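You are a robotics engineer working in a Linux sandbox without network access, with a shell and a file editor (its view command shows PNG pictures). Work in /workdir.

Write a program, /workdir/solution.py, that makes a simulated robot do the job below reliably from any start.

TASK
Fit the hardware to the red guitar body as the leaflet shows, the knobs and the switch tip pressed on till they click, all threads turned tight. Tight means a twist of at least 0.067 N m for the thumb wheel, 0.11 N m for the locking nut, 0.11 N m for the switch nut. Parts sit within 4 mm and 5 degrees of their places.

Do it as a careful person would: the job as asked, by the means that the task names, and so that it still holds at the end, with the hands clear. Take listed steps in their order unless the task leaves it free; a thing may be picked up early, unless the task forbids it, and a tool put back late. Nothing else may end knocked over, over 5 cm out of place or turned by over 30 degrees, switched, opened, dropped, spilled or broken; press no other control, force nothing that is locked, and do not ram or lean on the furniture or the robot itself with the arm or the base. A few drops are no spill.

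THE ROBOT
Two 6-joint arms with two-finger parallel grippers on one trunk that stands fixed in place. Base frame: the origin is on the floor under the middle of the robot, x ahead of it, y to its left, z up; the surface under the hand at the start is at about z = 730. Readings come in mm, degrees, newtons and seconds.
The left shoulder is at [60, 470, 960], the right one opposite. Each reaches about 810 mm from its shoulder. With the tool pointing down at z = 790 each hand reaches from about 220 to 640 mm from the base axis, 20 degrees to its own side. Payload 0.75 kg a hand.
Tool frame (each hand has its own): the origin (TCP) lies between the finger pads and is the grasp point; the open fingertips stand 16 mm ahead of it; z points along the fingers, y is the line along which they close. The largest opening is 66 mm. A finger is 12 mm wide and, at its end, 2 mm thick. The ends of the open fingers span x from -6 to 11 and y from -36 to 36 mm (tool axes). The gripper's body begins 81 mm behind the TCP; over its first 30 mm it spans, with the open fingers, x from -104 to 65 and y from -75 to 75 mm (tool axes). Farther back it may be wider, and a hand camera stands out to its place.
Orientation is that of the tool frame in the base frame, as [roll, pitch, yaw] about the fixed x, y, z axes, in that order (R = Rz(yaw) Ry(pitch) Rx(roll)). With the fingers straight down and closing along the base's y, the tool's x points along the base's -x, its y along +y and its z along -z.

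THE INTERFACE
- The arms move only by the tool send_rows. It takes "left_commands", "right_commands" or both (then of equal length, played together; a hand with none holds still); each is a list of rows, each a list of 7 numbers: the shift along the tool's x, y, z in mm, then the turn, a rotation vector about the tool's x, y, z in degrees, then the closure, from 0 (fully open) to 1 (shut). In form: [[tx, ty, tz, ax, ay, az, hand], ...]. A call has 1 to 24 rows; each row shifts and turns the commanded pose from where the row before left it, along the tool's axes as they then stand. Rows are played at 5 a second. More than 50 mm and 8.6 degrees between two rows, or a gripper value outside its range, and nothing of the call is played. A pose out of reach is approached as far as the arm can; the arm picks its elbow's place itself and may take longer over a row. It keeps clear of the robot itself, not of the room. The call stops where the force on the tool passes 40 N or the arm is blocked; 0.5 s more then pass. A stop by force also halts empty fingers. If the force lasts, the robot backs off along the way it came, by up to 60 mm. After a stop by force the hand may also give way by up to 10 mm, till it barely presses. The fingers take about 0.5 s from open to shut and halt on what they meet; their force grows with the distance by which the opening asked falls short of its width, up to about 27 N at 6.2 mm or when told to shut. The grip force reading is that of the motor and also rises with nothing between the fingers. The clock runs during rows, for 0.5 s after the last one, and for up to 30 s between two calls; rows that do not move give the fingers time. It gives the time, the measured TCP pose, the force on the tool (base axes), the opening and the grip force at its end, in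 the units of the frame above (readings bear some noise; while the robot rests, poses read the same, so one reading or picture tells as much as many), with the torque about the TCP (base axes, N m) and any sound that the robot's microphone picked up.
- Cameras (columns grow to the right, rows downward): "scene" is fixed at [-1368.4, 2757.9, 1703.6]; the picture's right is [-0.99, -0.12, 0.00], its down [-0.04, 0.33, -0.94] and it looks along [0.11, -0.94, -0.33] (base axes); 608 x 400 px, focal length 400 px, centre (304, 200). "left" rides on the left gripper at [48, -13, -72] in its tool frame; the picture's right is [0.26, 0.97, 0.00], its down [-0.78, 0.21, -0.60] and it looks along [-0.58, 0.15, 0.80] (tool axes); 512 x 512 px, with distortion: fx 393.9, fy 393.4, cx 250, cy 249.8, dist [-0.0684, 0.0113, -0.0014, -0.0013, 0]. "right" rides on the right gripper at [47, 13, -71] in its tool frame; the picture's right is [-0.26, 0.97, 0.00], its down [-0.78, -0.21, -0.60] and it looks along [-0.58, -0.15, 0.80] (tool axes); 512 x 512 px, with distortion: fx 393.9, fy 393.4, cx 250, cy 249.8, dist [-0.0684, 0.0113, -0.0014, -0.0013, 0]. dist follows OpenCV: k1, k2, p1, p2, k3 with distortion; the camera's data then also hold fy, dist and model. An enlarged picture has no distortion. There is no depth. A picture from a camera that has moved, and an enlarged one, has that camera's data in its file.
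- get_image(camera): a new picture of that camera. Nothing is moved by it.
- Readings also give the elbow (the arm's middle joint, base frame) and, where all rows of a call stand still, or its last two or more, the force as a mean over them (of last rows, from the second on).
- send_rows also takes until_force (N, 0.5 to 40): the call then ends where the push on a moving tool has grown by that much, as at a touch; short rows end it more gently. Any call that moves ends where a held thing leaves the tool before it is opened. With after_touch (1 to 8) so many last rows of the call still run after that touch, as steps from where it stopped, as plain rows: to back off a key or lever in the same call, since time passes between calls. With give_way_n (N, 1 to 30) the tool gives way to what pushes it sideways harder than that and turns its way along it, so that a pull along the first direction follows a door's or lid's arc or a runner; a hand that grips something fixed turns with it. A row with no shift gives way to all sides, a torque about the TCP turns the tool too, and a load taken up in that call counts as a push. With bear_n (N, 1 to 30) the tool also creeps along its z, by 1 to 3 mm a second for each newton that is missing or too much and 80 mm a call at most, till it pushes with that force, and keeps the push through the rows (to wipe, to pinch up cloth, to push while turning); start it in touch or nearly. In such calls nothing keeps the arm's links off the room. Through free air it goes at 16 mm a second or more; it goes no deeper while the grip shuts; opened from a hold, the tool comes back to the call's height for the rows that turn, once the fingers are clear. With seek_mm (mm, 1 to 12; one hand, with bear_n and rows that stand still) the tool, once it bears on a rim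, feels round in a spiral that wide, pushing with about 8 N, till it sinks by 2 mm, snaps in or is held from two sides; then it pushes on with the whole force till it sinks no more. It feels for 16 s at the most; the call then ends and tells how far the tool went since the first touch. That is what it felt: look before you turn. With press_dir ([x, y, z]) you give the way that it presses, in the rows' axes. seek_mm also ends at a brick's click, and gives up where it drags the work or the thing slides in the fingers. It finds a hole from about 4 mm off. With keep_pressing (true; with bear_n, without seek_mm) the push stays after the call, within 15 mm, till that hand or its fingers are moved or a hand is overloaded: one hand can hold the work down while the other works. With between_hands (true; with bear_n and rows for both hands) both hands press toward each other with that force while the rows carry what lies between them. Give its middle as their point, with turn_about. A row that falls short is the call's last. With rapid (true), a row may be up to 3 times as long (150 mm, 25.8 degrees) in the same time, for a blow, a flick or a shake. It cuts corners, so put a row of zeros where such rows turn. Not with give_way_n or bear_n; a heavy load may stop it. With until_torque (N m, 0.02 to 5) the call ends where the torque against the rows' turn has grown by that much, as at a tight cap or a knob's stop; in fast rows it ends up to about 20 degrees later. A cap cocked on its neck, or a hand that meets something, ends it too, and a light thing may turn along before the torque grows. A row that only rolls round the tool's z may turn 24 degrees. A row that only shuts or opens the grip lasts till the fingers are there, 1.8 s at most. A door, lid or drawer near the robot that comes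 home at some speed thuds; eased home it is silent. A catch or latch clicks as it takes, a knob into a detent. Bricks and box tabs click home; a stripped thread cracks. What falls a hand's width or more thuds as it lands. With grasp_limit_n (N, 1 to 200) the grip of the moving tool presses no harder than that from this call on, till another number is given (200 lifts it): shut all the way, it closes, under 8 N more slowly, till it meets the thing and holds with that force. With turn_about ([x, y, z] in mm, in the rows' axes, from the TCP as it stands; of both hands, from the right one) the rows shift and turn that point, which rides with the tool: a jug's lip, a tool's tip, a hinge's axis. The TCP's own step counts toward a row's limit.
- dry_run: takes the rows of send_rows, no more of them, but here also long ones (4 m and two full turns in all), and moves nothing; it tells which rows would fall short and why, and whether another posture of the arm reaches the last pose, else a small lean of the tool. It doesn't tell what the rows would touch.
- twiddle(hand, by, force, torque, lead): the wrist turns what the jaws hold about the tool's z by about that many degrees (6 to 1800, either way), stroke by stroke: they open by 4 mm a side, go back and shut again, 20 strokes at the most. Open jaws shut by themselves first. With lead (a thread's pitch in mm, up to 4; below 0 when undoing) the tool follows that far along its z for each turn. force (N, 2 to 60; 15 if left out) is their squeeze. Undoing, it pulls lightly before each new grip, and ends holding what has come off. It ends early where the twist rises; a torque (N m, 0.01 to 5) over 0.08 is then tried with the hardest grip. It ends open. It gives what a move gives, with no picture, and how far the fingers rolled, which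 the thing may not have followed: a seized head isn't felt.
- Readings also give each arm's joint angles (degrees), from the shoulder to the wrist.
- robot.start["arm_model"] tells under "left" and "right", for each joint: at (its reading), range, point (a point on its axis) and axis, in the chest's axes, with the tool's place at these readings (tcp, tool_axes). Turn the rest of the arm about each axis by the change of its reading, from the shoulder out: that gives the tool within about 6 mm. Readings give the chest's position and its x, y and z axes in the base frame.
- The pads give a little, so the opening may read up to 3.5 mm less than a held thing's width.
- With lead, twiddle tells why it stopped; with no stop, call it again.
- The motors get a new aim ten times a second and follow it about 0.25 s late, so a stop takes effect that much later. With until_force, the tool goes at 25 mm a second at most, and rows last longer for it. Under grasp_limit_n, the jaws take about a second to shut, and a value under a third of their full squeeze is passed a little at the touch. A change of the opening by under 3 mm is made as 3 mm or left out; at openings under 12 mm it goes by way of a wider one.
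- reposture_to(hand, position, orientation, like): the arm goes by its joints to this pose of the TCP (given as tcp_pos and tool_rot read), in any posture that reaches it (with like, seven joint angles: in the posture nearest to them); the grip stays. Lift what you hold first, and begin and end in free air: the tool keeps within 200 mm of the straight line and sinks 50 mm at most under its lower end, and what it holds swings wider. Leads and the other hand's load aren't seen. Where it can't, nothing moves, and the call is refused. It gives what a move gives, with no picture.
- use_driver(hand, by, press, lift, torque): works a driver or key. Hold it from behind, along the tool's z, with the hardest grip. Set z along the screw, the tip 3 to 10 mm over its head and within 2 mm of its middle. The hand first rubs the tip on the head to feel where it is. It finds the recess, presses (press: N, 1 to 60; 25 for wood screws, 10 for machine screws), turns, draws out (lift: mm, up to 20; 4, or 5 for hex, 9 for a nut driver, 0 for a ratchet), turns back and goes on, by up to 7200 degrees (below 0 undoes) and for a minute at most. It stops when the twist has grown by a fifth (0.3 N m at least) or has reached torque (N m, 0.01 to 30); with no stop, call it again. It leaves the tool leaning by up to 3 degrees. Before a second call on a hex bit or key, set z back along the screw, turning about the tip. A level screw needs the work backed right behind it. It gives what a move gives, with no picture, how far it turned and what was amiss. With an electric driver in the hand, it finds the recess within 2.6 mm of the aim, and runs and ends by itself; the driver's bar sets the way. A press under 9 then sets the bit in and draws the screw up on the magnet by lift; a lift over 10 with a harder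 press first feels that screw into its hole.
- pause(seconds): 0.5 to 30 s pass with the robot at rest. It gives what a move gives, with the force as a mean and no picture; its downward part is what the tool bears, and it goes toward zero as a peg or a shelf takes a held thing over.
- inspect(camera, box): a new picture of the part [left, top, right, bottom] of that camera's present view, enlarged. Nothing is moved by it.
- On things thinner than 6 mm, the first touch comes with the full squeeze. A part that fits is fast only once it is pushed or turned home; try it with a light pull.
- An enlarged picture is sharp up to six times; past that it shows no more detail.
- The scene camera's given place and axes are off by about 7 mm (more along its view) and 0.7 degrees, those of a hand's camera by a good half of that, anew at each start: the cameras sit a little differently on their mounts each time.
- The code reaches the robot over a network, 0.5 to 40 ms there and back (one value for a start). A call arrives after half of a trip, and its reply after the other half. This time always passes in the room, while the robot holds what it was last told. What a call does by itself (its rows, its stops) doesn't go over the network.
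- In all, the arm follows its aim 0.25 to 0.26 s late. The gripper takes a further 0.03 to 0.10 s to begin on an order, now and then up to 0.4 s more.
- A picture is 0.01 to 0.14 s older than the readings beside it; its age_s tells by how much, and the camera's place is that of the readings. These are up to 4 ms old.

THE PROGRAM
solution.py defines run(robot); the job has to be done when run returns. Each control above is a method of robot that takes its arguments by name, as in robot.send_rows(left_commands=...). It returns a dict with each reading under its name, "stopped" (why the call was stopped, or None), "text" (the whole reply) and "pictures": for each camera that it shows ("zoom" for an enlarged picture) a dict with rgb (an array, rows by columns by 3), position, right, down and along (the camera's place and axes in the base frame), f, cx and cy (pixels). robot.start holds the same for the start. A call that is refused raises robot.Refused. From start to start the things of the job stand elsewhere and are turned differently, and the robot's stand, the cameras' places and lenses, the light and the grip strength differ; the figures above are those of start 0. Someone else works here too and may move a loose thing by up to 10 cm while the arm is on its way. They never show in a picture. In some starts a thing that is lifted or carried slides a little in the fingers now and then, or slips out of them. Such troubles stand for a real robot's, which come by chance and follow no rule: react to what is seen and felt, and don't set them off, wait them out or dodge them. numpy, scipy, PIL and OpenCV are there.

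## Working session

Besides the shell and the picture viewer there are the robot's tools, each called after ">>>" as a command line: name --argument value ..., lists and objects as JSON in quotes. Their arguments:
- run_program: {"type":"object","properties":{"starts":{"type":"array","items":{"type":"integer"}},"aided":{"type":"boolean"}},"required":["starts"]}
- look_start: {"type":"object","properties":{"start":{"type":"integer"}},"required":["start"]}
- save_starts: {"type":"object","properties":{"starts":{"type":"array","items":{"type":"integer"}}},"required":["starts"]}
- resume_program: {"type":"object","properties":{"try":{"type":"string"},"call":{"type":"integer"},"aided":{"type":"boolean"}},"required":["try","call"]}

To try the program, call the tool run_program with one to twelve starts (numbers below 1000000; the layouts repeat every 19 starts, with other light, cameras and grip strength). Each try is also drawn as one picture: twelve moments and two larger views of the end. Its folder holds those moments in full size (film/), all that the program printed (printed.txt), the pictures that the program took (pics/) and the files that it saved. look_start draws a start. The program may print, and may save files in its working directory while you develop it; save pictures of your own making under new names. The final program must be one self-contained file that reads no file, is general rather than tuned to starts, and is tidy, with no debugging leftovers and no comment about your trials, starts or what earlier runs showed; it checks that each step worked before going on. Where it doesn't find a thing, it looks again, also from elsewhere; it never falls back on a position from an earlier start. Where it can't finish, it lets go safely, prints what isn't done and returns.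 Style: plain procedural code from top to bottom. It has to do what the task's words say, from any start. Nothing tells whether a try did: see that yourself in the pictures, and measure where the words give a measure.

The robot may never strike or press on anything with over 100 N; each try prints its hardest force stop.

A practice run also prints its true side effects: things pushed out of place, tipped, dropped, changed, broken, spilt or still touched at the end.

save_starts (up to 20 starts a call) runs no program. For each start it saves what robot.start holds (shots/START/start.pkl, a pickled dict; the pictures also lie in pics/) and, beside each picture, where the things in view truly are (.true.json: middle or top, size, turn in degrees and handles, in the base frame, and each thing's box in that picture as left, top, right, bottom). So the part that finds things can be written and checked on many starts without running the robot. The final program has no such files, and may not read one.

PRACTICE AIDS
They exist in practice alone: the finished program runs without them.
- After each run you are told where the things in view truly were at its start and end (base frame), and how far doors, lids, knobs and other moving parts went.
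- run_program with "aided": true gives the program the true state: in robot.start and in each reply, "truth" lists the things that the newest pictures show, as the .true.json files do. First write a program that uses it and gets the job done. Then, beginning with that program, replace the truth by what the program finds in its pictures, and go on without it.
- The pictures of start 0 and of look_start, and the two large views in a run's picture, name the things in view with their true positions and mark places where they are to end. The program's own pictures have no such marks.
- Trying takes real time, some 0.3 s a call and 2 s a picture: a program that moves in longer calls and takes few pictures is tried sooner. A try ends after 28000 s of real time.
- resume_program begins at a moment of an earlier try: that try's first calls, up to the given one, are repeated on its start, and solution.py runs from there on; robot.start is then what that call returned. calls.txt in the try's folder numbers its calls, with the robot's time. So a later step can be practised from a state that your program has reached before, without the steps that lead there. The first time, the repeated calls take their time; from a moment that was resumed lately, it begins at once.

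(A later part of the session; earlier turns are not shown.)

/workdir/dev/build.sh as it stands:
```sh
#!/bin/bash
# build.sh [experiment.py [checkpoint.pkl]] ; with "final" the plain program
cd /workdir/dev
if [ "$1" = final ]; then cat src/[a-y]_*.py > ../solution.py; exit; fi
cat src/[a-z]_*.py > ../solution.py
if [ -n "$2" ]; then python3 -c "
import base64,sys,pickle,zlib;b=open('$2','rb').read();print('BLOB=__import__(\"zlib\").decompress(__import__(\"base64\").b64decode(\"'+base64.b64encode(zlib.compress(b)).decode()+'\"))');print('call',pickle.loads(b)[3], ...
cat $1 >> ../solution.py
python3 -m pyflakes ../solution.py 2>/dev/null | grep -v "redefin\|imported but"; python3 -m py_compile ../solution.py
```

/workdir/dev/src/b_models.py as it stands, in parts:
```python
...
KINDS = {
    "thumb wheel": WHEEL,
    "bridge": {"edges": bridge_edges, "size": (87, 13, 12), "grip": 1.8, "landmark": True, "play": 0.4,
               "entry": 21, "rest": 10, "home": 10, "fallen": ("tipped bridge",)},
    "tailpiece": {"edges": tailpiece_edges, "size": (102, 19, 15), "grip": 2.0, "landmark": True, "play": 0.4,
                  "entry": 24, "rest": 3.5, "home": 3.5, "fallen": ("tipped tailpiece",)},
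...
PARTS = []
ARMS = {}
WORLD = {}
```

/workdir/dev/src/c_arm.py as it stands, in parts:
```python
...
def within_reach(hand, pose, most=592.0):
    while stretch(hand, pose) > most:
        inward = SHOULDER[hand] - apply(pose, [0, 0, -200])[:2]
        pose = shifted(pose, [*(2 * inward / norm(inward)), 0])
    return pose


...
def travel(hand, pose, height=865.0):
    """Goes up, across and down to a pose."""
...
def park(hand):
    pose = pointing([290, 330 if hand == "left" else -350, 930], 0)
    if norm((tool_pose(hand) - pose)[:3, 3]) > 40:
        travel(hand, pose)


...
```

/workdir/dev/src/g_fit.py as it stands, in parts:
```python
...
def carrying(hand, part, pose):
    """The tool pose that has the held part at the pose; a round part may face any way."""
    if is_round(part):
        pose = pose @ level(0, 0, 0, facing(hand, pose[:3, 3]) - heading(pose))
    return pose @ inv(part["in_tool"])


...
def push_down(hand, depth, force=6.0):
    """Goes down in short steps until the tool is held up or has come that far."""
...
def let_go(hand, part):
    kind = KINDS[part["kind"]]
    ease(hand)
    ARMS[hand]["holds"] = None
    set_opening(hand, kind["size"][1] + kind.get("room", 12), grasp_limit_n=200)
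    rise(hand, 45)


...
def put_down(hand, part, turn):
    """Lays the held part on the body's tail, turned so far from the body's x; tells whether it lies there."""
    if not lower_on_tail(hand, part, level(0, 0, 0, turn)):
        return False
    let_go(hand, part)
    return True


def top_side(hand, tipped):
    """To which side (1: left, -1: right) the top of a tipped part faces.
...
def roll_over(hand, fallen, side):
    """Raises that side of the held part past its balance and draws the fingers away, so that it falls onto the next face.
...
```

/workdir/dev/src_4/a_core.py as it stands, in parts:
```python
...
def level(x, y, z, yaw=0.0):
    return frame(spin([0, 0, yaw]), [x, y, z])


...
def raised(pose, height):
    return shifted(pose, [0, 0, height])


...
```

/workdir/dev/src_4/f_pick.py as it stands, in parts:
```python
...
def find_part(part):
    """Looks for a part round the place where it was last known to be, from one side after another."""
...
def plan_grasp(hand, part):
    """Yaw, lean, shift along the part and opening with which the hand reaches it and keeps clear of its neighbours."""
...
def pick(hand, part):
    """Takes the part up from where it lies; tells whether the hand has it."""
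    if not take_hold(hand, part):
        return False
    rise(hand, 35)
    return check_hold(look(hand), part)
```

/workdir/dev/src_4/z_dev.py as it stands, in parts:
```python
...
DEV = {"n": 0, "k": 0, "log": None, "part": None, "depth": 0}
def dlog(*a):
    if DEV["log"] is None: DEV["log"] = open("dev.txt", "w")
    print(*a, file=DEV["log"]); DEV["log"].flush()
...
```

```bash
cd /workdir/dev; cat > x32.py <<'EOF'
# full job; in some starts a part is first laid the wrong way up
def lay_at(hand, part, pose):
    travel(hand, within_reach(hand, raised(carrying(hand, part, pose), 30)))
    travel(hand, within_reach(hand, raised(carrying(hand, part, pose), 5), 600))
    if ARMS[hand]["holds"]: push_down(hand, 5.5, 4); let_go(hand, part)
def sabotage(part):
    real = part["kind"]; KINDS["roll " + real] = {**KINDS[real], "grip": min(12, KINDS[real]["grip"] + 3), "tilt": 64}
    p = {**part, "kind": "roll " + real}
    if not find_part(p): return
    home = p["pose"]; park("right")
    if plan_grasp("left", p)[1] > 15 and not (pick("left", p) and put_down("left", p, -60) and find_part(p)): part["pose"] = p["pose"]; return
    park("right")
    if pick("left", p):
        roll_over("left", p, -1); p = {**p, "kind": KINDS[real]["fallen"][-1]}
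        if "pickup" in real and find_part(p):
            park("right"); s = top_side("left", p)
            if pick("left", p): roll_over("left", p, -s); p = {**p, "kind": "upturned pickup"}
        if find_part(p):
            park("right")
            if pick("left", p):
                home = level(330, 175, 730, -30) if "pickup" not in real else home
                lay_at("left", p, home); p["pose"] = home
    part["pose"] = p["pose"]; dlog("XX sabotaged")
_install = install
def install(part):
    h = int(abs(WORLD["robot"].start["left_tcp_pos"][0]) * 10) % 7
    i = [p is part for p in PARTS].index(True)
    if (h, i) in ((0, 7), (1, 3), (2, 6)): DEV["part"] = part; dlog("XX sabotage", i); sabotage(part)
    return _install(part)
EOF
./build.sh x32.py; rm -rf src_4; cp -r src src_4
```

```text
(no output)
```

>>> run_program --starts '[45,73,74,75,76,77,78,79,81,82,84,86]' --aided true

```text
start 45: the program ran to its end; ended at 1761 s after 1203 calls; force stops 0; side effects: none; picture: runs/058_start45/film.png
truly, at the start (base frame, mm): open-coil pickup middle [415.0, 256.0, 742.0], turned -75.0 degrees; pickup ring middle [642.0, -364.0, 749.0], turned -81.0 degrees; covered pickup middle [390.0, 346.0, 742.0], turned -59.0 degrees; pickup ring middle [658.0, -462.0, 749.0], turned -81.0 degrees; guitar bridge middle [522.0, 258.0, 736.0], turned -66.0 degrees; tailpiece middle [715.0, 299.0, 737.0], turned -101.0 degrees; switch washer middle [550.0, -359.0, 748.0], turned -81.0 degrees; thumb wheel middle [488.0, -355.0, 749.0], turned -81.0 degrees; locking nut middle [507.0, -465.0, 746.0], turned -81.0 degrees; thumb wheel middle [497.0, -410.0, 749.0], turned -81.0 degrees; locking nut middle [516.0, -520.0, 746.0], turned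 -81.0 degrees; volume knob middle [429.0, -365.0, 747.0], turned -81.0 degrees; volume knob middle [447.0, -475.0, 747.0], turned -81.0 degrees; tone knob middle [438.0, -420.0, 747.0], turned -81.0 degrees; tone knob middle [456.0, -530.0, 747.0], turned -81.0 degrees; switch nut middle [561.0, -428.0, 751.0], turned -81.0 degrees
truly, at the end (base frame, mm): covered pickup middle [382.0, -184.0, 777.0], turned -80.0 degrees; pickup ring middle [381.0, -184.0, 782.0], turned -80.0 degrees; tailpiece middle [351.0, -4.0, 790.0], turned -80.0 degrees; locking nut middle [391.0, 3.0, 801.0], turned -53.0 degrees; valve middle [453.0, 475.0, 779.0], turned -90.0 degrees; valve holder middle [453.0, 475.0, 739.0], turned -90.0 degrees; guitar body middle [364.0, -85.0, 769.0], turned -80.0 degrees; parts board middle [558.0, -428.0, 740.0], turned -80.0 degrees; scrap tray middle [583.0, 460.0, 746.0], turned -90.0 degrees; valve cage middle [486.0, 690.0, 855.0], turned -90.0 degrees
All parts are fitted.

start 73: the program ran to its end; ended at 1793 s after 1230 calls; force stops 0; side effects: none; picture: runs/058_start73/film.png
truly, at the start (base frame, mm): open-coil pickup middle [381.0, 250.0, 742.0], turned -97.0 degrees; pickup ring middle [544.0, -400.0, 749.0], turned -107.0 degrees; covered pickup middle [374.0, 339.0, 742.0], turned -90.0 degrees; pickup ring middle [515.0, -496.0, 749.0], turned -107.0 degrees; tailpiece middle [728.0, 233.0, 737.0], turned -89.0 degrees; switch washer middle [464.0, -355.0, 748.0], turned -107.0 degrees; thumb wheel middle [411.0, -324.0, 749.0], turned -107.0 degrees; locking nut middle [378.0, -431.0, 746.0], turned -107.0 degrees; thumb wheel middle [394.0, -377.0, 749.0], turned -107.0 degrees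; locking nut middle [361.0, -484.0, 746.0], turned -107.0 degrees; volume knob middle [354.0, -306.0, 747.0], turned -107.0 degrees; volume knob middle [320.0, -413.0, 747.0], turned -107.0 degrees; tone knob middle [337.0, -359.0, 747.0], turned -107.0 degrees; tone knob middle [304.0, -466.0, 747.0], turned -107.0 degrees; switch nut middle [443.0, -422.0, 751.0], turned -107.0 degrees; switch tip middle [424.0, -484.0, 749.0], turned -107.0 degrees
truly, at the end (base frame, mm): covered pickup middle [408.0, -182.0, 778.0], turned -73.0 degrees; pickup ring middle [408.0, -182.0, 783.0], turned -73.0 degrees; tailpiece middle [353.0, -9.0, 790.0], turned -73.0 degrees; locking nut middle [391.0, 4.0, 801.0], turned -86.0 degrees; parts board middle [438.0, -432.0, 740.0], turned -103.0 degrees; valve middle [453.0, 475.0, 779.0], turned -90.0 degrees; valve holder middle [453.0, 475.0, 739.0], turned -90.0 degrees; guitar body middle [376.0, -87.0, 770.0], turned -72.0 degrees; scrap tray middle [583.0, 460.0, 746.0], turned -90.0 degrees; valve cage middle [486.0, 690.0, 855.0], turned -90.0 degrees
All parts are fitted.

start 74: the program ran to its end; ended at 1669 s after 1166 calls; force stops 0; side effects: none; picture: runs/058_start74/film.png
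truly, at the start (base frame, mm): open-coil pickup middle [374.0, 248.0, 742.0], turned -98.0 degrees; pickup ring middle [610.0, -420.0, 749.0], turned -110.0 degrees; covered pickup middle [445.0, 360.0, 742.0], turned -70.0 degrees; pickup ring middle [576.0, -514.0, 749.0], turned -110.0 degrees; guitar bridge middle [527.0, 254.0, 736.0], turned -95.0 degrees; tailpiece middle [738.0, 315.0, 737.0], turned -111.0 degrees; switch washer middle [533.0, -370.0, 748.0], turned -110.0 degrees; thumb wheel middle [481.0, -336.0, 749.0], turned -110.0 degrees; locking nut middle [442.0, -441.0, 746.0], turned -110.0 degrees; thumb wheel middle [462.0, -388.0, 749.0], turned -110.0 degrees; locking nut middle [423.0, -493.0, 746.0], turned -110.0 degrees; volume knob middle [425.0, -315.0, 747.0], turned -110.0 degrees; volume knob middle [386.0, -420.0, 747.0], turned -110.0 degrees; tone knob middle [406.0, -368.0, 747.0], turned -110.0 degrees; tone knob middle [367.0, -473.0, 747.0], turned -110.0 degrees; switch nut middle [508.0, -435.0, 751.0], turned -110.0 degrees
truly, at the end (base frame, mm): covered pickup middle [378.0, -188.0, 777.0], turned -80.0 degrees; pickup ring middle [378.0, -188.0, 782.0], turned -80.0 degrees; tailpiece middle [345.0, -9.0, 790.0], turned -81.0 degrees; locking nut middle [386.0, -2.0, 801.0], turned -92.0 degrees; valve middle [453.0, 475.0, 779.0], turned -90.0 degrees; valve holder middle [453.0, 475.0, 739.0], turned -90.0 degrees; parts board middle [506.0, -437.0, 740.0], turned -110.0 degrees; guitar body middle [360.0, -90.0, 769.0], turned -80.0 degrees; scrap tray middle [583.0, 460.0, 746.0], turned -90.0 degrees; valve cage middle [486.0, 690.0, 855.0], turned -90.0 degrees
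All parts are fitted.

start 75: the program ran to its end; ended at 1808 s after 1241 calls; force stops 4, the hardest at 42 N; side effects: none; picture: runs/058_start75/film.png
truly, at the start (base frame, mm): open-coil pickup middle [503.0, 239.0, 742.0], turned -86.0 degrees; pickup ring middle [558.0, -380.0, 749.0], turned -102.0 degrees; covered pickup middle [364.0, 251.0, 742.0], turned -69.0 degrees; pickup ring middle [538.0, -478.0, 749.0], turned -102.0 degrees; guitar bridge middle [656.0, 240.0, 736.0], turned -89.0 degrees; tailpiece middle [569.0, 309.0, 737.0], turned -100.0 degrees; switch washer middle [474.0, -342.0, 748.0], turned -102.0 degrees; thumb wheel middle [419.0, -316.0, 749.0], turned -102.0 degrees; locking nut middle [396.0, -426.0, 746.0], turned -102.0 degrees; thumb wheel middle [407.0, -371.0, 749.0], turned -102.0 degrees; locking nut middle [384.0, -480.0, 746.0], turned -102.0 degrees; switch nut middle [460.0, -410.0, 751.0], turned -102.0 degrees; switch tip middle [447.0, -474.0, 749.0], turned -102.0 degrees; guitar body middle [557.0, -30.0, 770.0], turned -90.0 degrees; parts board middle [460.0, -410.0, 740.0], turned -102.0 degrees
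truly, at the end (base frame, mm): covered pickup middle [389.0, -188.0, 777.0], turned -78.0 degrees; pickup ring middle [388.0, -188.0, 782.0], turned -78.0 degrees; tailpiece middle [350.0, -10.0, 790.0], turned -79.0 degrees; locking nut middle [391.0, -1.0, 801.0], turned -87.0 degrees; valve middle [453.0, 475.0, 779.0], turned -90.0 degrees; parts board middle [457.0, -418.0, 740.0], turned -99.0 degrees; valve holder middle [453.0, 475.0, 739.0], turned -90.0 degrees; guitar body middle [367.0, -90.0, 769.0], turned -78.0 degrees; scrap tray middle [583.0, 460.0, 746.0], turned -90.0 degrees; valve cage middle [486.0, 690.0, 855.0], turned -90.0 degrees
All parts are fitted.

start 76: the program ran to its end; ended at 1679 s after 1163 calls; force stops 0; side effects: none; picture: runs/058_start76/film.png
truly, at the start (base frame, mm): open-coil pickup middle [470.0, 300.0, 742.0], turned -76.0 degrees; pickup ring middle [571.0, -372.0, 749.0], turned -79.0 degrees; covered pickup middle [360.0, 238.0, 742.0], turned -64.0 degrees; pickup ring middle [590.0, -470.0, 749.0], turned -79.0 degrees; guitar bridge middle [630.0, 283.0, 736.0], turned -60.0 degrees; tailpiece middle [742.0, 251.0, 737.0], turned -118.0 degrees; switch washer middle [479.0, -370.0, 748.0], turned -79.0 degrees; thumb wheel middle [417.0, -367.0, 749.0], turned -79.0 degrees; locking nut middle [438.0, -477.0, 746.0], turned -79.0 degrees; thumb wheel middle [428.0, -422.0, 749.0], turned -79.0 degrees; locking nut middle [449.0, -532.0, 746.0], turned -79.0 degrees; volume knob middle [358.0, -379.0, 747.0], turned -79.0 degrees; volume knob middle [380.0, -489.0, 747.0], turned -79.0 degrees; tone knob middle [369.0, -434.0, 747.0], turned -79.0 degrees; tone knob middle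 [390.0, -544.0, 747.0], turned -79.0 degrees; switch nut middle [492.0, -438.0, 751.0], turned -79.0 degrees
truly, at the end (base frame, mm): covered pickup middle [379.0, -190.0, 777.0], turned -80.0 degrees; pickup ring middle [379.0, -190.0, 782.0], turned -80.0 degrees; tailpiece middle [347.0, -11.0, 790.0], turned -80.0 degrees; locking nut middle [387.0, -5.0, 801.0], turned -72.0 degrees; valve middle [453.0, 475.0, 779.0], turned -90.0 degrees; valve holder middle [453.0, 475.0, 739.0], turned -90.0 degrees; parts board middle [491.0, -438.0, 740.0], turned -79.0 degrees; guitar body middle [360.0, -93.0, 769.0], turned -80.0 degrees; scrap tray middle [583.0, 460.0, 746.0], turned -90.0 degrees; burnt valve middle [486.0, 644.0, 833.0], turned -90.0 degrees; valve cage middle [486.0, 690.0, 855.0], turned -90.0 degrees
All parts are fitted.

start 77: the program ran to its end; ended at 2228 s after 1434 calls; force stops 0; side effects: none; picture: runs/058_start77/film.png
truly, at the start (base frame, mm): open-coil pickup middle [457.0, 289.0, 742.0], turned -76.0 degrees; pickup ring middle [597.0, -354.0, 749.0], turned -75.0 degrees; covered pickup middle [340.0, 271.0, 742.0], turned -114.0 degrees; pickup ring middle [624.0, -450.0, 749.0], turned -75.0 degrees; guitar bridge middle [590.0, 253.0, 736.0], turned -97.0 degrees; tailpiece middle [652.0, 321.0, 737.0], turned -116.0 degrees; switch washer middle [505.0, -358.0, 748.0], turned -75.0 degrees; thumb wheel middle [443.0, -361.0, 749.0], turned -75.0 degrees; locking nut middle [473.0, -469.0, 746.0], turned -75.0 degrees; thumb wheel middle [458.0, -415.0, 749.0], turned -75.0 degrees; locking nut middle [488.0, -523.0, 746.0], turned -75.0 degrees; volume knob middle [386.0, -377.0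, 747.0], turned -75.0 degrees; volume knob middle [415.0, -485.0, 747.0], turned -75.0 degrees; tone knob middle [401.0, -431.0, 747.0], turned -75.0 degrees; tone knob middle [430.0, -539.0, 747.0], turned -75.0 degrees; switch nut middle [524.0, -426.0, 751.0], turned -75.0 degrees
truly, at the end (base frame, mm): covered pickup middle [385.0, -191.0, 777.0], turned -79.0 degrees; pickup ring middle [384.0, -191.0, 782.0], turned -79.0 degrees; tailpiece middle [350.0, -12.0, 790.0], turned -79.0 degrees; valve middle [453.0, 475.0, 779.0], turned -90.0 degrees; valve holder middle [453.0, 475.0, 739.0], turned -90.0 degrees; parts board middle [521.0, -426.0, 740.0], turned -75.0 degrees; guitar body middle [366.0, -92.0, 769.0], turned -79.0 degrees; scrap tray middle [583.0, 460.0, 746.0], turned -90.0 degrees; valve cage middle [486.0, 690.0, 855.0], turned -90.0 degrees
All parts are fitted.

start 78: the program ran to its end; ended at 1786 s after 1230 calls; force stops 0; side effects: none; picture: runs/058_start78/film.png
truly, at the start (base frame, mm): open-coil pickup middle [387.0, 272.0, 742.0], turned -66.0 degrees; pickup ring middle [698.0, -396.0, 749.0], turned -104.0 degrees; covered pickup middle [426.0, 352.0, 742.0], turned -80.0 degrees; pickup ring middle [675.0, -493.0, 749.0], turned -104.0 degrees; guitar bridge middle [701.0, 261.0, 736.0], turned -66.0 degrees; tailpiece middle [684.0, 344.0, 737.0], turned -95.0 degrees; switch washer middle [615.0, -356.0, 748.0], turned -104.0 degrees; thumb wheel middle [560.0, -328.0, 749.0], turned -104.0 degrees; locking nut middle [534.0, -437.0, 746.0], turned -104.0 degrees; thumb wheel middle [547.0, -383.0, 749.0], turned -104.0 degrees; locking nut middle [521.0, -491.0, 746.0],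 turned -104.0 degrees; volume knob middle [502.0, -314.0, 747.0], turned -104.0 degrees; volume knob middle [476.0, -423.0, 747.0], turned -104.0 degrees; tone knob middle [489.0, -368.0, 747.0], turned -104.0 degrees; tone knob middle [463.0, -477.0, 747.0], turned -104.0 degrees; switch nut middle [599.0, -424.0, 751.0], turned -104.0 degrees
truly, at the end (base frame, mm): covered pickup middle [385.0, -190.0, 777.0], turned -80.0 degrees; pickup ring middle [384.0, -190.0, 782.0], turned -80.0 degrees; tailpiece middle [352.0, -10.0, 790.0], turned -80.0 degrees; locking nut middle [392.0, -3.0, 801.0], turned -66.0 degrees; valve middle [453.0, 475.0, 779.0], turned -90.0 degrees; valve holder middle [453.0, 475.0, 739.0], turned -90.0 degrees; guitar body middle [367.0, -91.0, 769.0], turned -80.0 degrees; parts board middle [593.0, -425.0, 740.0], turned -103.0 degrees; scrap tray middle [583.0, 460.0, 746.0], turned -90.0 degrees; burnt valve middle [486.0, 644.0, 833.0], turned -90.0 degrees; valve cage middle [486.0, 690.0, 855.0], turned -90.0 degrees
All parts are fitted.

start 79: the program ran to its end; ended at 1685 s after 1167 calls; force stops 0; side effects: none; picture: runs/058_start79/film.png
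truly, at the start (base frame, mm): open-coil pickup middle [412.0, 274.0, 742.0], turned -54.0 degrees; pickup ring middle [602.0, -418.0, 749.0], turned -107.0 degrees; covered pickup middle [470.0, 378.0, 742.0], turned -70.0 degrees; pickup ring middle [574.0, -514.0, 749.0], turned -107.0 degrees; guitar bridge middle [620.0, 243.0, 736.0], turned -80.0 degrees; tailpiece middle [582.0, 336.0, 737.0], turned -125.0 degrees; switch washer middle [522.0, -373.0, 748.0], turned -107.0 degrees; thumb wheel middle [468.0, -342.0, 749.0], turned -107.0 degrees; locking nut middle [436.0, -450.0, 746.0], turned -107.0 degrees; thumb wheel middle [452.0, -396.0, 749.0], turned -107.0 degrees; locking nut middle [420.0, -504.0, 746.0], turned -107.0 degrees; volume knob middle [411.0, -325.0, 747.0], turned -107.0 degrees; volume knob middle [379.0, -433.0, 747.0], turned -107.0 degrees; tone knob middle [395.0, -379.0, 747.0], turned -107.0 degrees; tone knob middle [363.0, -486.0, 747.0], turned -107.0 degrees; switch nut middle [502.0, -440.0, 751.0], turned -107.0 degrees
truly, at the end (base frame, mm): covered pickup middle [394.0, -185.0, 777.0], turned -79.0 degrees; pickup ring middle [393.0, -184.0, 782.0], turned -79.0 degrees; tailpiece middle [358.0, -6.0, 790.0], turned -79.0 degrees; locking nut middle [398.0, 1.0, 801.0], turned -82.0 degrees; valve middle [453.0, 475.0, 779.0], turned -90.0 degrees; valve holder middle [453.0, 475.0, 739.0], turned -90.0 degrees; parts board middle [501.0, -440.0, 740.0], turned -107.0 degrees; guitar body middle [373.0, -87.0, 770.0], turned -79.0 degrees; scrap tray middle [583.0, 460.0, 746.0], turned -90.0 degrees; burnt valve middle [486.0, 644.0, 833.0], turned -90.0 degrees; valve cage middle [486.0, 690.0, 855.0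], turned -90.0 degrees
All parts are fitted.

start 81: the program ran to its end; ended at 1611 s after 1022 calls; force stops 0; side effects: none; picture: runs/058_start81/film.png
truly, at the start (base frame, mm): open-coil pickup middle [412.0, 260.0, 742.0], turned -89.0 degrees; pickup ring middle [603.0, -355.0, 749.0], turned -95.0 degrees; covered pickup middle [499.0, 361.0, 742.0], turned -88.0 degrees; pickup ring middle [594.0, -455.0, 749.0], turned -95.0 degrees; guitar bridge middle [676.0, 246.0, 736.0], turned -94.0 degrees; tailpiece middle [705.0, 339.0, 737.0], turned -115.0 degrees; switch washer middle [515.0, -327.0, 748.0], turned -95.0 degrees; thumb wheel middle [456.0, -309.0, 749.0], turned -95.0 degrees; locking nut middle [447.0, -420.0, 746.0], turned -95.0 degrees; thumb wheel middle [451.0, -364.0, 749.0], turned -95.0 degrees; locking nut middle [442.0, -476.0, 746.0], turned -95.0 degrees; volume knob middle [396.0, -304.0, 747.0], turned -95.0 degrees; volume knob middle [387.0, -415.0, 747.0], turned -95.0 degrees; tone knob middle [392.0, -359.0, 747.0], turned -95.0 degrees; tone knob middle [382.0, -471.0, 747.0], turned -95.0 degrees; switch nut middle [509.0, -397.0, 751.0], turned -95.0 degrees
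truly, at the end (base frame, mm): pickup ring middle [509.0, -283.0, 761.0], turned -132.0 degrees; covered pickup middle [378.0, -188.0, 777.0], turned -80.0 degrees; pickup ring middle [595.0, -458.0, 749.0], turned -92.0 degrees; tailpiece middle [347.0, -8.0, 790.0], turned -81.0 degrees; locking nut middle [387.0, -2.0, 801.0], turned -65.0 degrees; volume knob middle [391.0, -315.0, 747.0], turned -92.0 degrees; volume knob middle [386.0, -427.0, 747.0], turned -92.0 degrees; tone knob middle [389.0, -371.0, 747.0], turned -92.0 degrees; switch nut middle [507.0, -404.0, 751.0], turned -92.0 degrees; switch tip middle [505.0, -469.0, 749.0], turned -92.0 degrees; valve middle [453.0, 475.0, 779.0], turned -90.0 degrees; valve holder middle [453.0, 475.0, 739.0], turned -90.0 degrees; parts board middle [507.0, -404.0, 740.0], turned -92.0 degrees; guitar body middle [360.0, -90.0, 769.0], turned -80.0 degrees; scrap tray middle [583.0, 460.0, 746.0], turned -90.0 degrees; burnt valve middle [486.0, 644.0, 833.0], turned -90.0 degrees
Not done: pickup ring, pickup ring, switch nut, volume knob, volume knob, tone knob, tone knob, switch tip

start 82: the program ran to its end; ended at 1978 s after 1310 calls; force stops 0; side effects: none; picture: runs/058_start82/film.png
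truly, at the start (base frame, mm): open-coil pickup middle [498.0, 245.0, 742.0], turned -79.0 degrees; pickup ring middle [635.0, -379.0, 749.0], turned -84.0 degrees; covered pickup middle [496.0, 328.0, 742.0], turned -98.0 degrees; pickup ring middle [645.0, -479.0, 749.0], turned -84.0 degrees; guitar bridge middle [676.0, 243.0, 736.0], turned -70.0 degrees; tailpiece middle [690.0, 343.0, 737.0], turned -123.0 degrees; switch washer middle [544.0, -369.0, 748.0], turned -84.0 degrees; thumb wheel middle [483.0, -361.0, 749.0], turned -84.0 degrees; locking nut middle [494.0, -472.0, 746.0], turned -84.0 degrees; thumb wheel middle [488.0, -416.0, 749.0], turned -84.0 degrees; locking nut middle [500.0, -528.0, 746.0], turned -84.0 degrees; volume knob middle [423.0, -367.0, 747.0], turned -84.0 degrees; volume knob middle [434.0, -478.0, 747.0], turned -84.0 degrees; tone knob middle [429.0, -422.0, 747.0], turned -84.0 degrees; switch nut middle [551.0, -438.0, 751.0], turned -84.0 degrees; switch tip middle [557.0, -503.0, 749.0], turned -84.0 degrees
truly, at the end (base frame, mm): open-coil pickup middle [364.0, -97.0, 777.0], turned -78.0 degrees; covered pickup middle [382.0, -187.0, 777.0], turned -78.0 degrees; pickup ring middle [382.0, -186.0, 782.0], turned -78.0 degrees; tailpiece middle [345.0, -8.0, 790.0], turned -79.0 degrees; locking nut middle [384.0, -1.0, 800.0], turned -72.0 degrees; valve middle [453.0, 475.0, 779.0], turned -90.0 degrees; valve holder middle [453.0, 475.0, 739.0], turned -90.0 degrees; parts board middle [548.0, -438.0, 740.0], turned -84.0 degrees; guitar body middle [361.0, -89.0, 769.0], turned -78.0 degrees; scrap tray middle [583.0, 460.0, 746.0], turned -90.0 degrees; valve cage middle [486.0, 690.0, 855.0], turned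 -90.0 degrees
All parts are fitted.

start 84: the program ran to its end; ended at 1665 s after 1142 calls; force stops 0; side effects: none; picture: runs/058_start84/film.png
truly, at the start (base frame, mm): open-coil pickup middle [498.0, 273.0, 742.0], turned -93.0 degrees; pickup ring middle [663.0, -393.0, 749.0], turned -99.0 degrees; covered pickup middle [377.0, 324.0, 742.0], turned -81.0 degrees; pickup ring middle [648.0, -492.0, 749.0], turned -99.0 degrees; guitar bridge middle [619.0, 256.0, 736.0], turned -88.0 degrees; tailpiece middle [597.0, 335.0, 737.0], turned -84.0 degrees; switch washer middle [577.0, -359.0, 748.0], turned -99.0 degrees; thumb wheel middle [520.0, -336.0, 749.0], turned -99.0 degrees; locking nut middle [503.0, -447.0, 746.0], turned -99.0 degrees; thumb wheel middle [512.0, -391.0, 749.0], turned -99.0 degrees; locking nut middle [494.0, -502.0, 746.0], turned -99.0 degrees; volume knob middle [461.0, -327.0, 747.0], turned -99.0 degrees; volume knob middle [444.0, -437.0, 747.0], turned -99.0 degrees; tone knob middle [452.0, -382.0, 747.0], turned -99.0 degrees; tone knob middle [435.0, -493.0, 747.0], turned -99.0 degrees; switch nut middle [567.0, -428.0, 751.0], turned -99.0 degrees
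truly, at the end (base frame, mm): covered pickup middle [390.0, -189.0, 777.0], turned -78.0 degrees; pickup ring middle [389.0, -189.0, 782.0], turned -78.0 degrees; tailpiece middle [351.0, -10.0, 790.0], turned -79.0 degrees; valve middle [453.0, 475.0, 779.0], turned -90.0 degrees; valve holder middle [453.0, 475.0, 739.0], turned -90.0 degrees; guitar body middle [367.0, -91.0, 769.0], turned -78.0 degrees; parts board middle [565.0, -428.0, 740.0], turned -99.0 degrees; scrap tray middle [583.0, 460.0, 746.0], turned -90.0 degrees; valve cage middle [486.0, 690.0, 855.0], turned -90.0 degrees
All parts are fitted.

start 86: the program ran to its end; ended at 1579 s after 1106 calls; force stops 0; side effects: none; picture: runs/058_start86/film.png
truly, at the start (base frame, mm): open-coil pickup middle [502.0, 289.0, 742.0], turned -89.0 degrees; pickup ring middle [575.0, -371.0, 749.0], turned -98.0 degrees; covered pickup middle [469.0, 348.0, 742.0], turned -88.0 degrees; pickup ring middle [561.0, -470.0, 749.0], turned -98.0 degrees; tailpiece middle [648.0, 328.0, 737.0], turned -74.0 degrees; switch washer middle [489.0, -338.0, 748.0], turned -98.0 degrees; thumb wheel middle [431.0, -316.0, 749.0], turned -98.0 degrees; locking nut middle [416.0, -427.0, 746.0], turned -98.0 degrees; thumb wheel middle [424.0, -371.0, 749.0], turned -98.0 degrees; locking nut middle [408.0, -482.0, 746.0], turned -98.0 degrees; volume knob middle [372.0, -307.0, 747.0], turned -98.0 degrees; volume knob middle [356.0, -418.0, 747.0], turned -98.0 degrees; tone knob middle [364.0, -363.0, 747.0], turned -98.0 degrees; tone knob middle [348.0, -474.0, 747.0], turned -98.0 degrees; switch nut middle [479.0, -407.0, 751.0], turned -98.0 degrees; switch tip middle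 [470.0, -472.0, 749.0], turned -98.0 degrees
truly, at the end (base frame, mm): covered pickup middle [384.0, -188.0, 777.0], turned -77.0 degrees; pickup ring middle [383.0, -188.0, 782.0], turned -77.0 degrees; tailpiece middle [343.0, -11.0, 789.0], turned -77.0 degrees; locking nut middle [383.0, -2.0, 800.0], turned -66.0 degrees; valve middle [453.0, 475.0, 779.0], turned -90.0 degrees; parts board middle [477.0, -412.0, 740.0], turned -97.0 degrees; valve holder middle [453.0, 475.0, 739.0], turned -90.0 degrees; guitar body middle [361.0, -91.0, 769.0], turned -77.0 degrees; scrap tray middle [583.0, 460.0, 746.0], turned -90.0 degrees; burnt valve middle [486.0, 644.0, 833.0], turned -90.0 degrees; valve cage middle [486.0, 690.0, 855.0], turned -90.0 degrees; valve middle [486.0, 702.0, 833.0], turned -90.0 degrees
All parts are fitted.
```

```bash
cd /workdir/dev; python3 summ.py 058 2>&1 | cut -c1-1200; grep -c "XX sabotaged" ../runs/058_*/dev.txt | tr '\n' ' '
```

```text
058_start45 7:cpu[SLIP751 pick-752] 
058_start73 0:whl[pick-103 find+107] 2:brg[SLIP292 pick-293 find-303] 3:tail[pick-452] 
058_start74  
058_start75 prep[B1 R25 R28 R31 R35 R37 R39 R41 R43 R44 R45 R46 R47 ?48 R49 F50 R52 R53 R54 R55 R56 ?57 R58 F59 R61 R62 R63 R64 R65 R67 F68 R70 R71 R72 R73 R74 R76 R79 R80 R81 R82 R83 R85 B88 R89 R90 R91 R92 ?93 B94] 0:whl[R151 survey-154] 6:opu[F715 again+719 find+722 find+748 pick-754 find-764] 
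058_start76 7:cpu[SLIP733 pick-734] 
058_start77 2:brg[SLIP307 seat-307] 5:lnut[pick-548 again+550 find+552] 6:opu[find+685 find+709 find+737 find-766 find-803 pick-809 pick-817 find-827 pick-841 pick-849 find-859 find-869] 
058_start78 3:tail[pick-403] 
058_start79 3:tail[pick-330] 
058_start81 2:brg[pick-270] 6:opu[find+691 find+714 find+740 find-771 find-810 find-820] 9:ring FAIL[SLIP1011 seat-1011 find-1021 set_upright-1021] 
058_start82 5:lnut[pick-549 again+551 find+553] 6:opu[find+674 find+697 find+724 find-754 find-789 find-799] 
058_start84 14:tone[pick-1034 again+1036 find+1038] 
058_start86  
../runs/058_start45/dev.txt:0 ../runs/058_start73/dev.txt:1 ../runs/058_start74/dev.txt:0 ../runs/058_start75/dev.txt:1 ../runs/058_start76/dev.txt:0 ../runs/058_start77/dev.txt:1 ../runs/058_start78/dev.txt:1 ../runs/058_start79/dev.txt:0 ../runs/058_start81/dev.txt:1 ../runs/058_start82/dev.txt:1 ../runs/058_start84/dev.txt:0 ../runs/058_start86/dev.txt:0 
```

```bash
cd /workdir/dev; ls; wc -l src/*.py; python3 summ.py 058 2>&1 | cut -c1-600 | head -60
```

```text
ba.py
base0.py
build.sh
dist.npy
e1.py
e2.py
e3.py
e4.py
e5.py
e6.py
e7.py
e_tmp.py
ed.py
fba.py
gba.pkl
gba.py
gba2.pkl
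gtop.png
hold.pkl
kin.py
layouts.pkl
mkck.py
mont.py
nba.py
o1.py
o10.py
o11.py
o12.py
o13.py
o14.py
o15.py
o16.py
o17.py
o18.py
o19.py
o2.py
o20.py
o21.py
o22.py
o23.py
o3.py
o4.py
o5.py
o6.py
o7.py
o8.py
o9.py
off.py
outline0.npy
outline1.npy
refit.pkl
seg.sh
sg.sh
src
src_0
src_1
src_2
src_3
src_4
summ.py
t1.py
t10.py
t11.py
t12.py
t13.py
t14.py
t15.py
t16.py
t17.py
t18.py
t19.py
t2.py
t20.py
t21.py
t22.py
t23.py
t24.py
t25.py
t26.py
t27.py
t28.py
t29.py
t3.py
t30.py
t31.py
t32.py
t33.py
t4.py
t5.py
t6.py
t7.py
t8.py
t9.py
vis0.py
x0.py
x1.py
x10.py
x11.py
x12.py
x13.py
x13b.py
x14.py
x15.py
x16.py
x16b.py
x17.py
x17b.py
x2.py
x20.py
x21.py
x22.py
x23.py
x24.py
x25.py
x3.py
x30.py
x31.py
x32.py
x4.py
x5.py
x6.py
x7.py
x8.py
x9.py
xc.py
  307 src/a_core.py
  236 src/b_models.py
  359 src/c_arm.py
   70 src/d_find.py
  103 src/e_body.py
  235 src/f_pick.py
  355 src/g_fit.py
   83 src/h_job.py
   81 src/z_dev.py
 1829 total
058_start45 7:cpu[SLIP751 pick-752] 
058_start73 0:whl[pick-103 find+107] 2:brg[SLIP292 pick-293 find-303] 3:tail[pick-452] 
058_start74  
058_start75 prep[B1 R25 R28 R31 R35 R37 R39 R41 R43 R44 R45 R46 R47 ?48 R49 F50 R52 R53 R54 R55 R56 ?57 R58 F59 R61 R62 R63 R64 R65 R67 F68 R70 R71 R72 R73 R74 R76 R79 R80 R81 R82 R83 R85 B88 R89 R90 R91 R92 ?93 B94] 0:whl[R151 survey-154] 6:opu[F715 again+719 find+722 find+748 pick-754 find-764] 
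058_start76 7:cpu[SLIP733 pick-734] 
058_start77 2:brg[SLIP307 seat-307] 5:lnut[pick-548 again+550 find+552] 6:opu[find+685 find+709 find+737 find-766 find-803 pick-809 pick-817 find-827 pick-841 pick-849 find-859 find-869] 
058_start78 3:tail[pick-403] 
058_start79 3:tail[pick-330] 
058_start81 2:brg[pick-270] 6:opu[find+691 find+714 find+740 find-771 find-810 find-820] 9:ring FAIL[SLIP1011 seat-1011 find-1021 set_upright-1021] 
058_start82 5:lnut[pick-549 again+551 find+553] 6:opu[find+674 find+697 find+724 find-754 find-789 find-799] 
058_start84 14:tone[pick-1034 again+1036 find+1038] 
058_start86  
```

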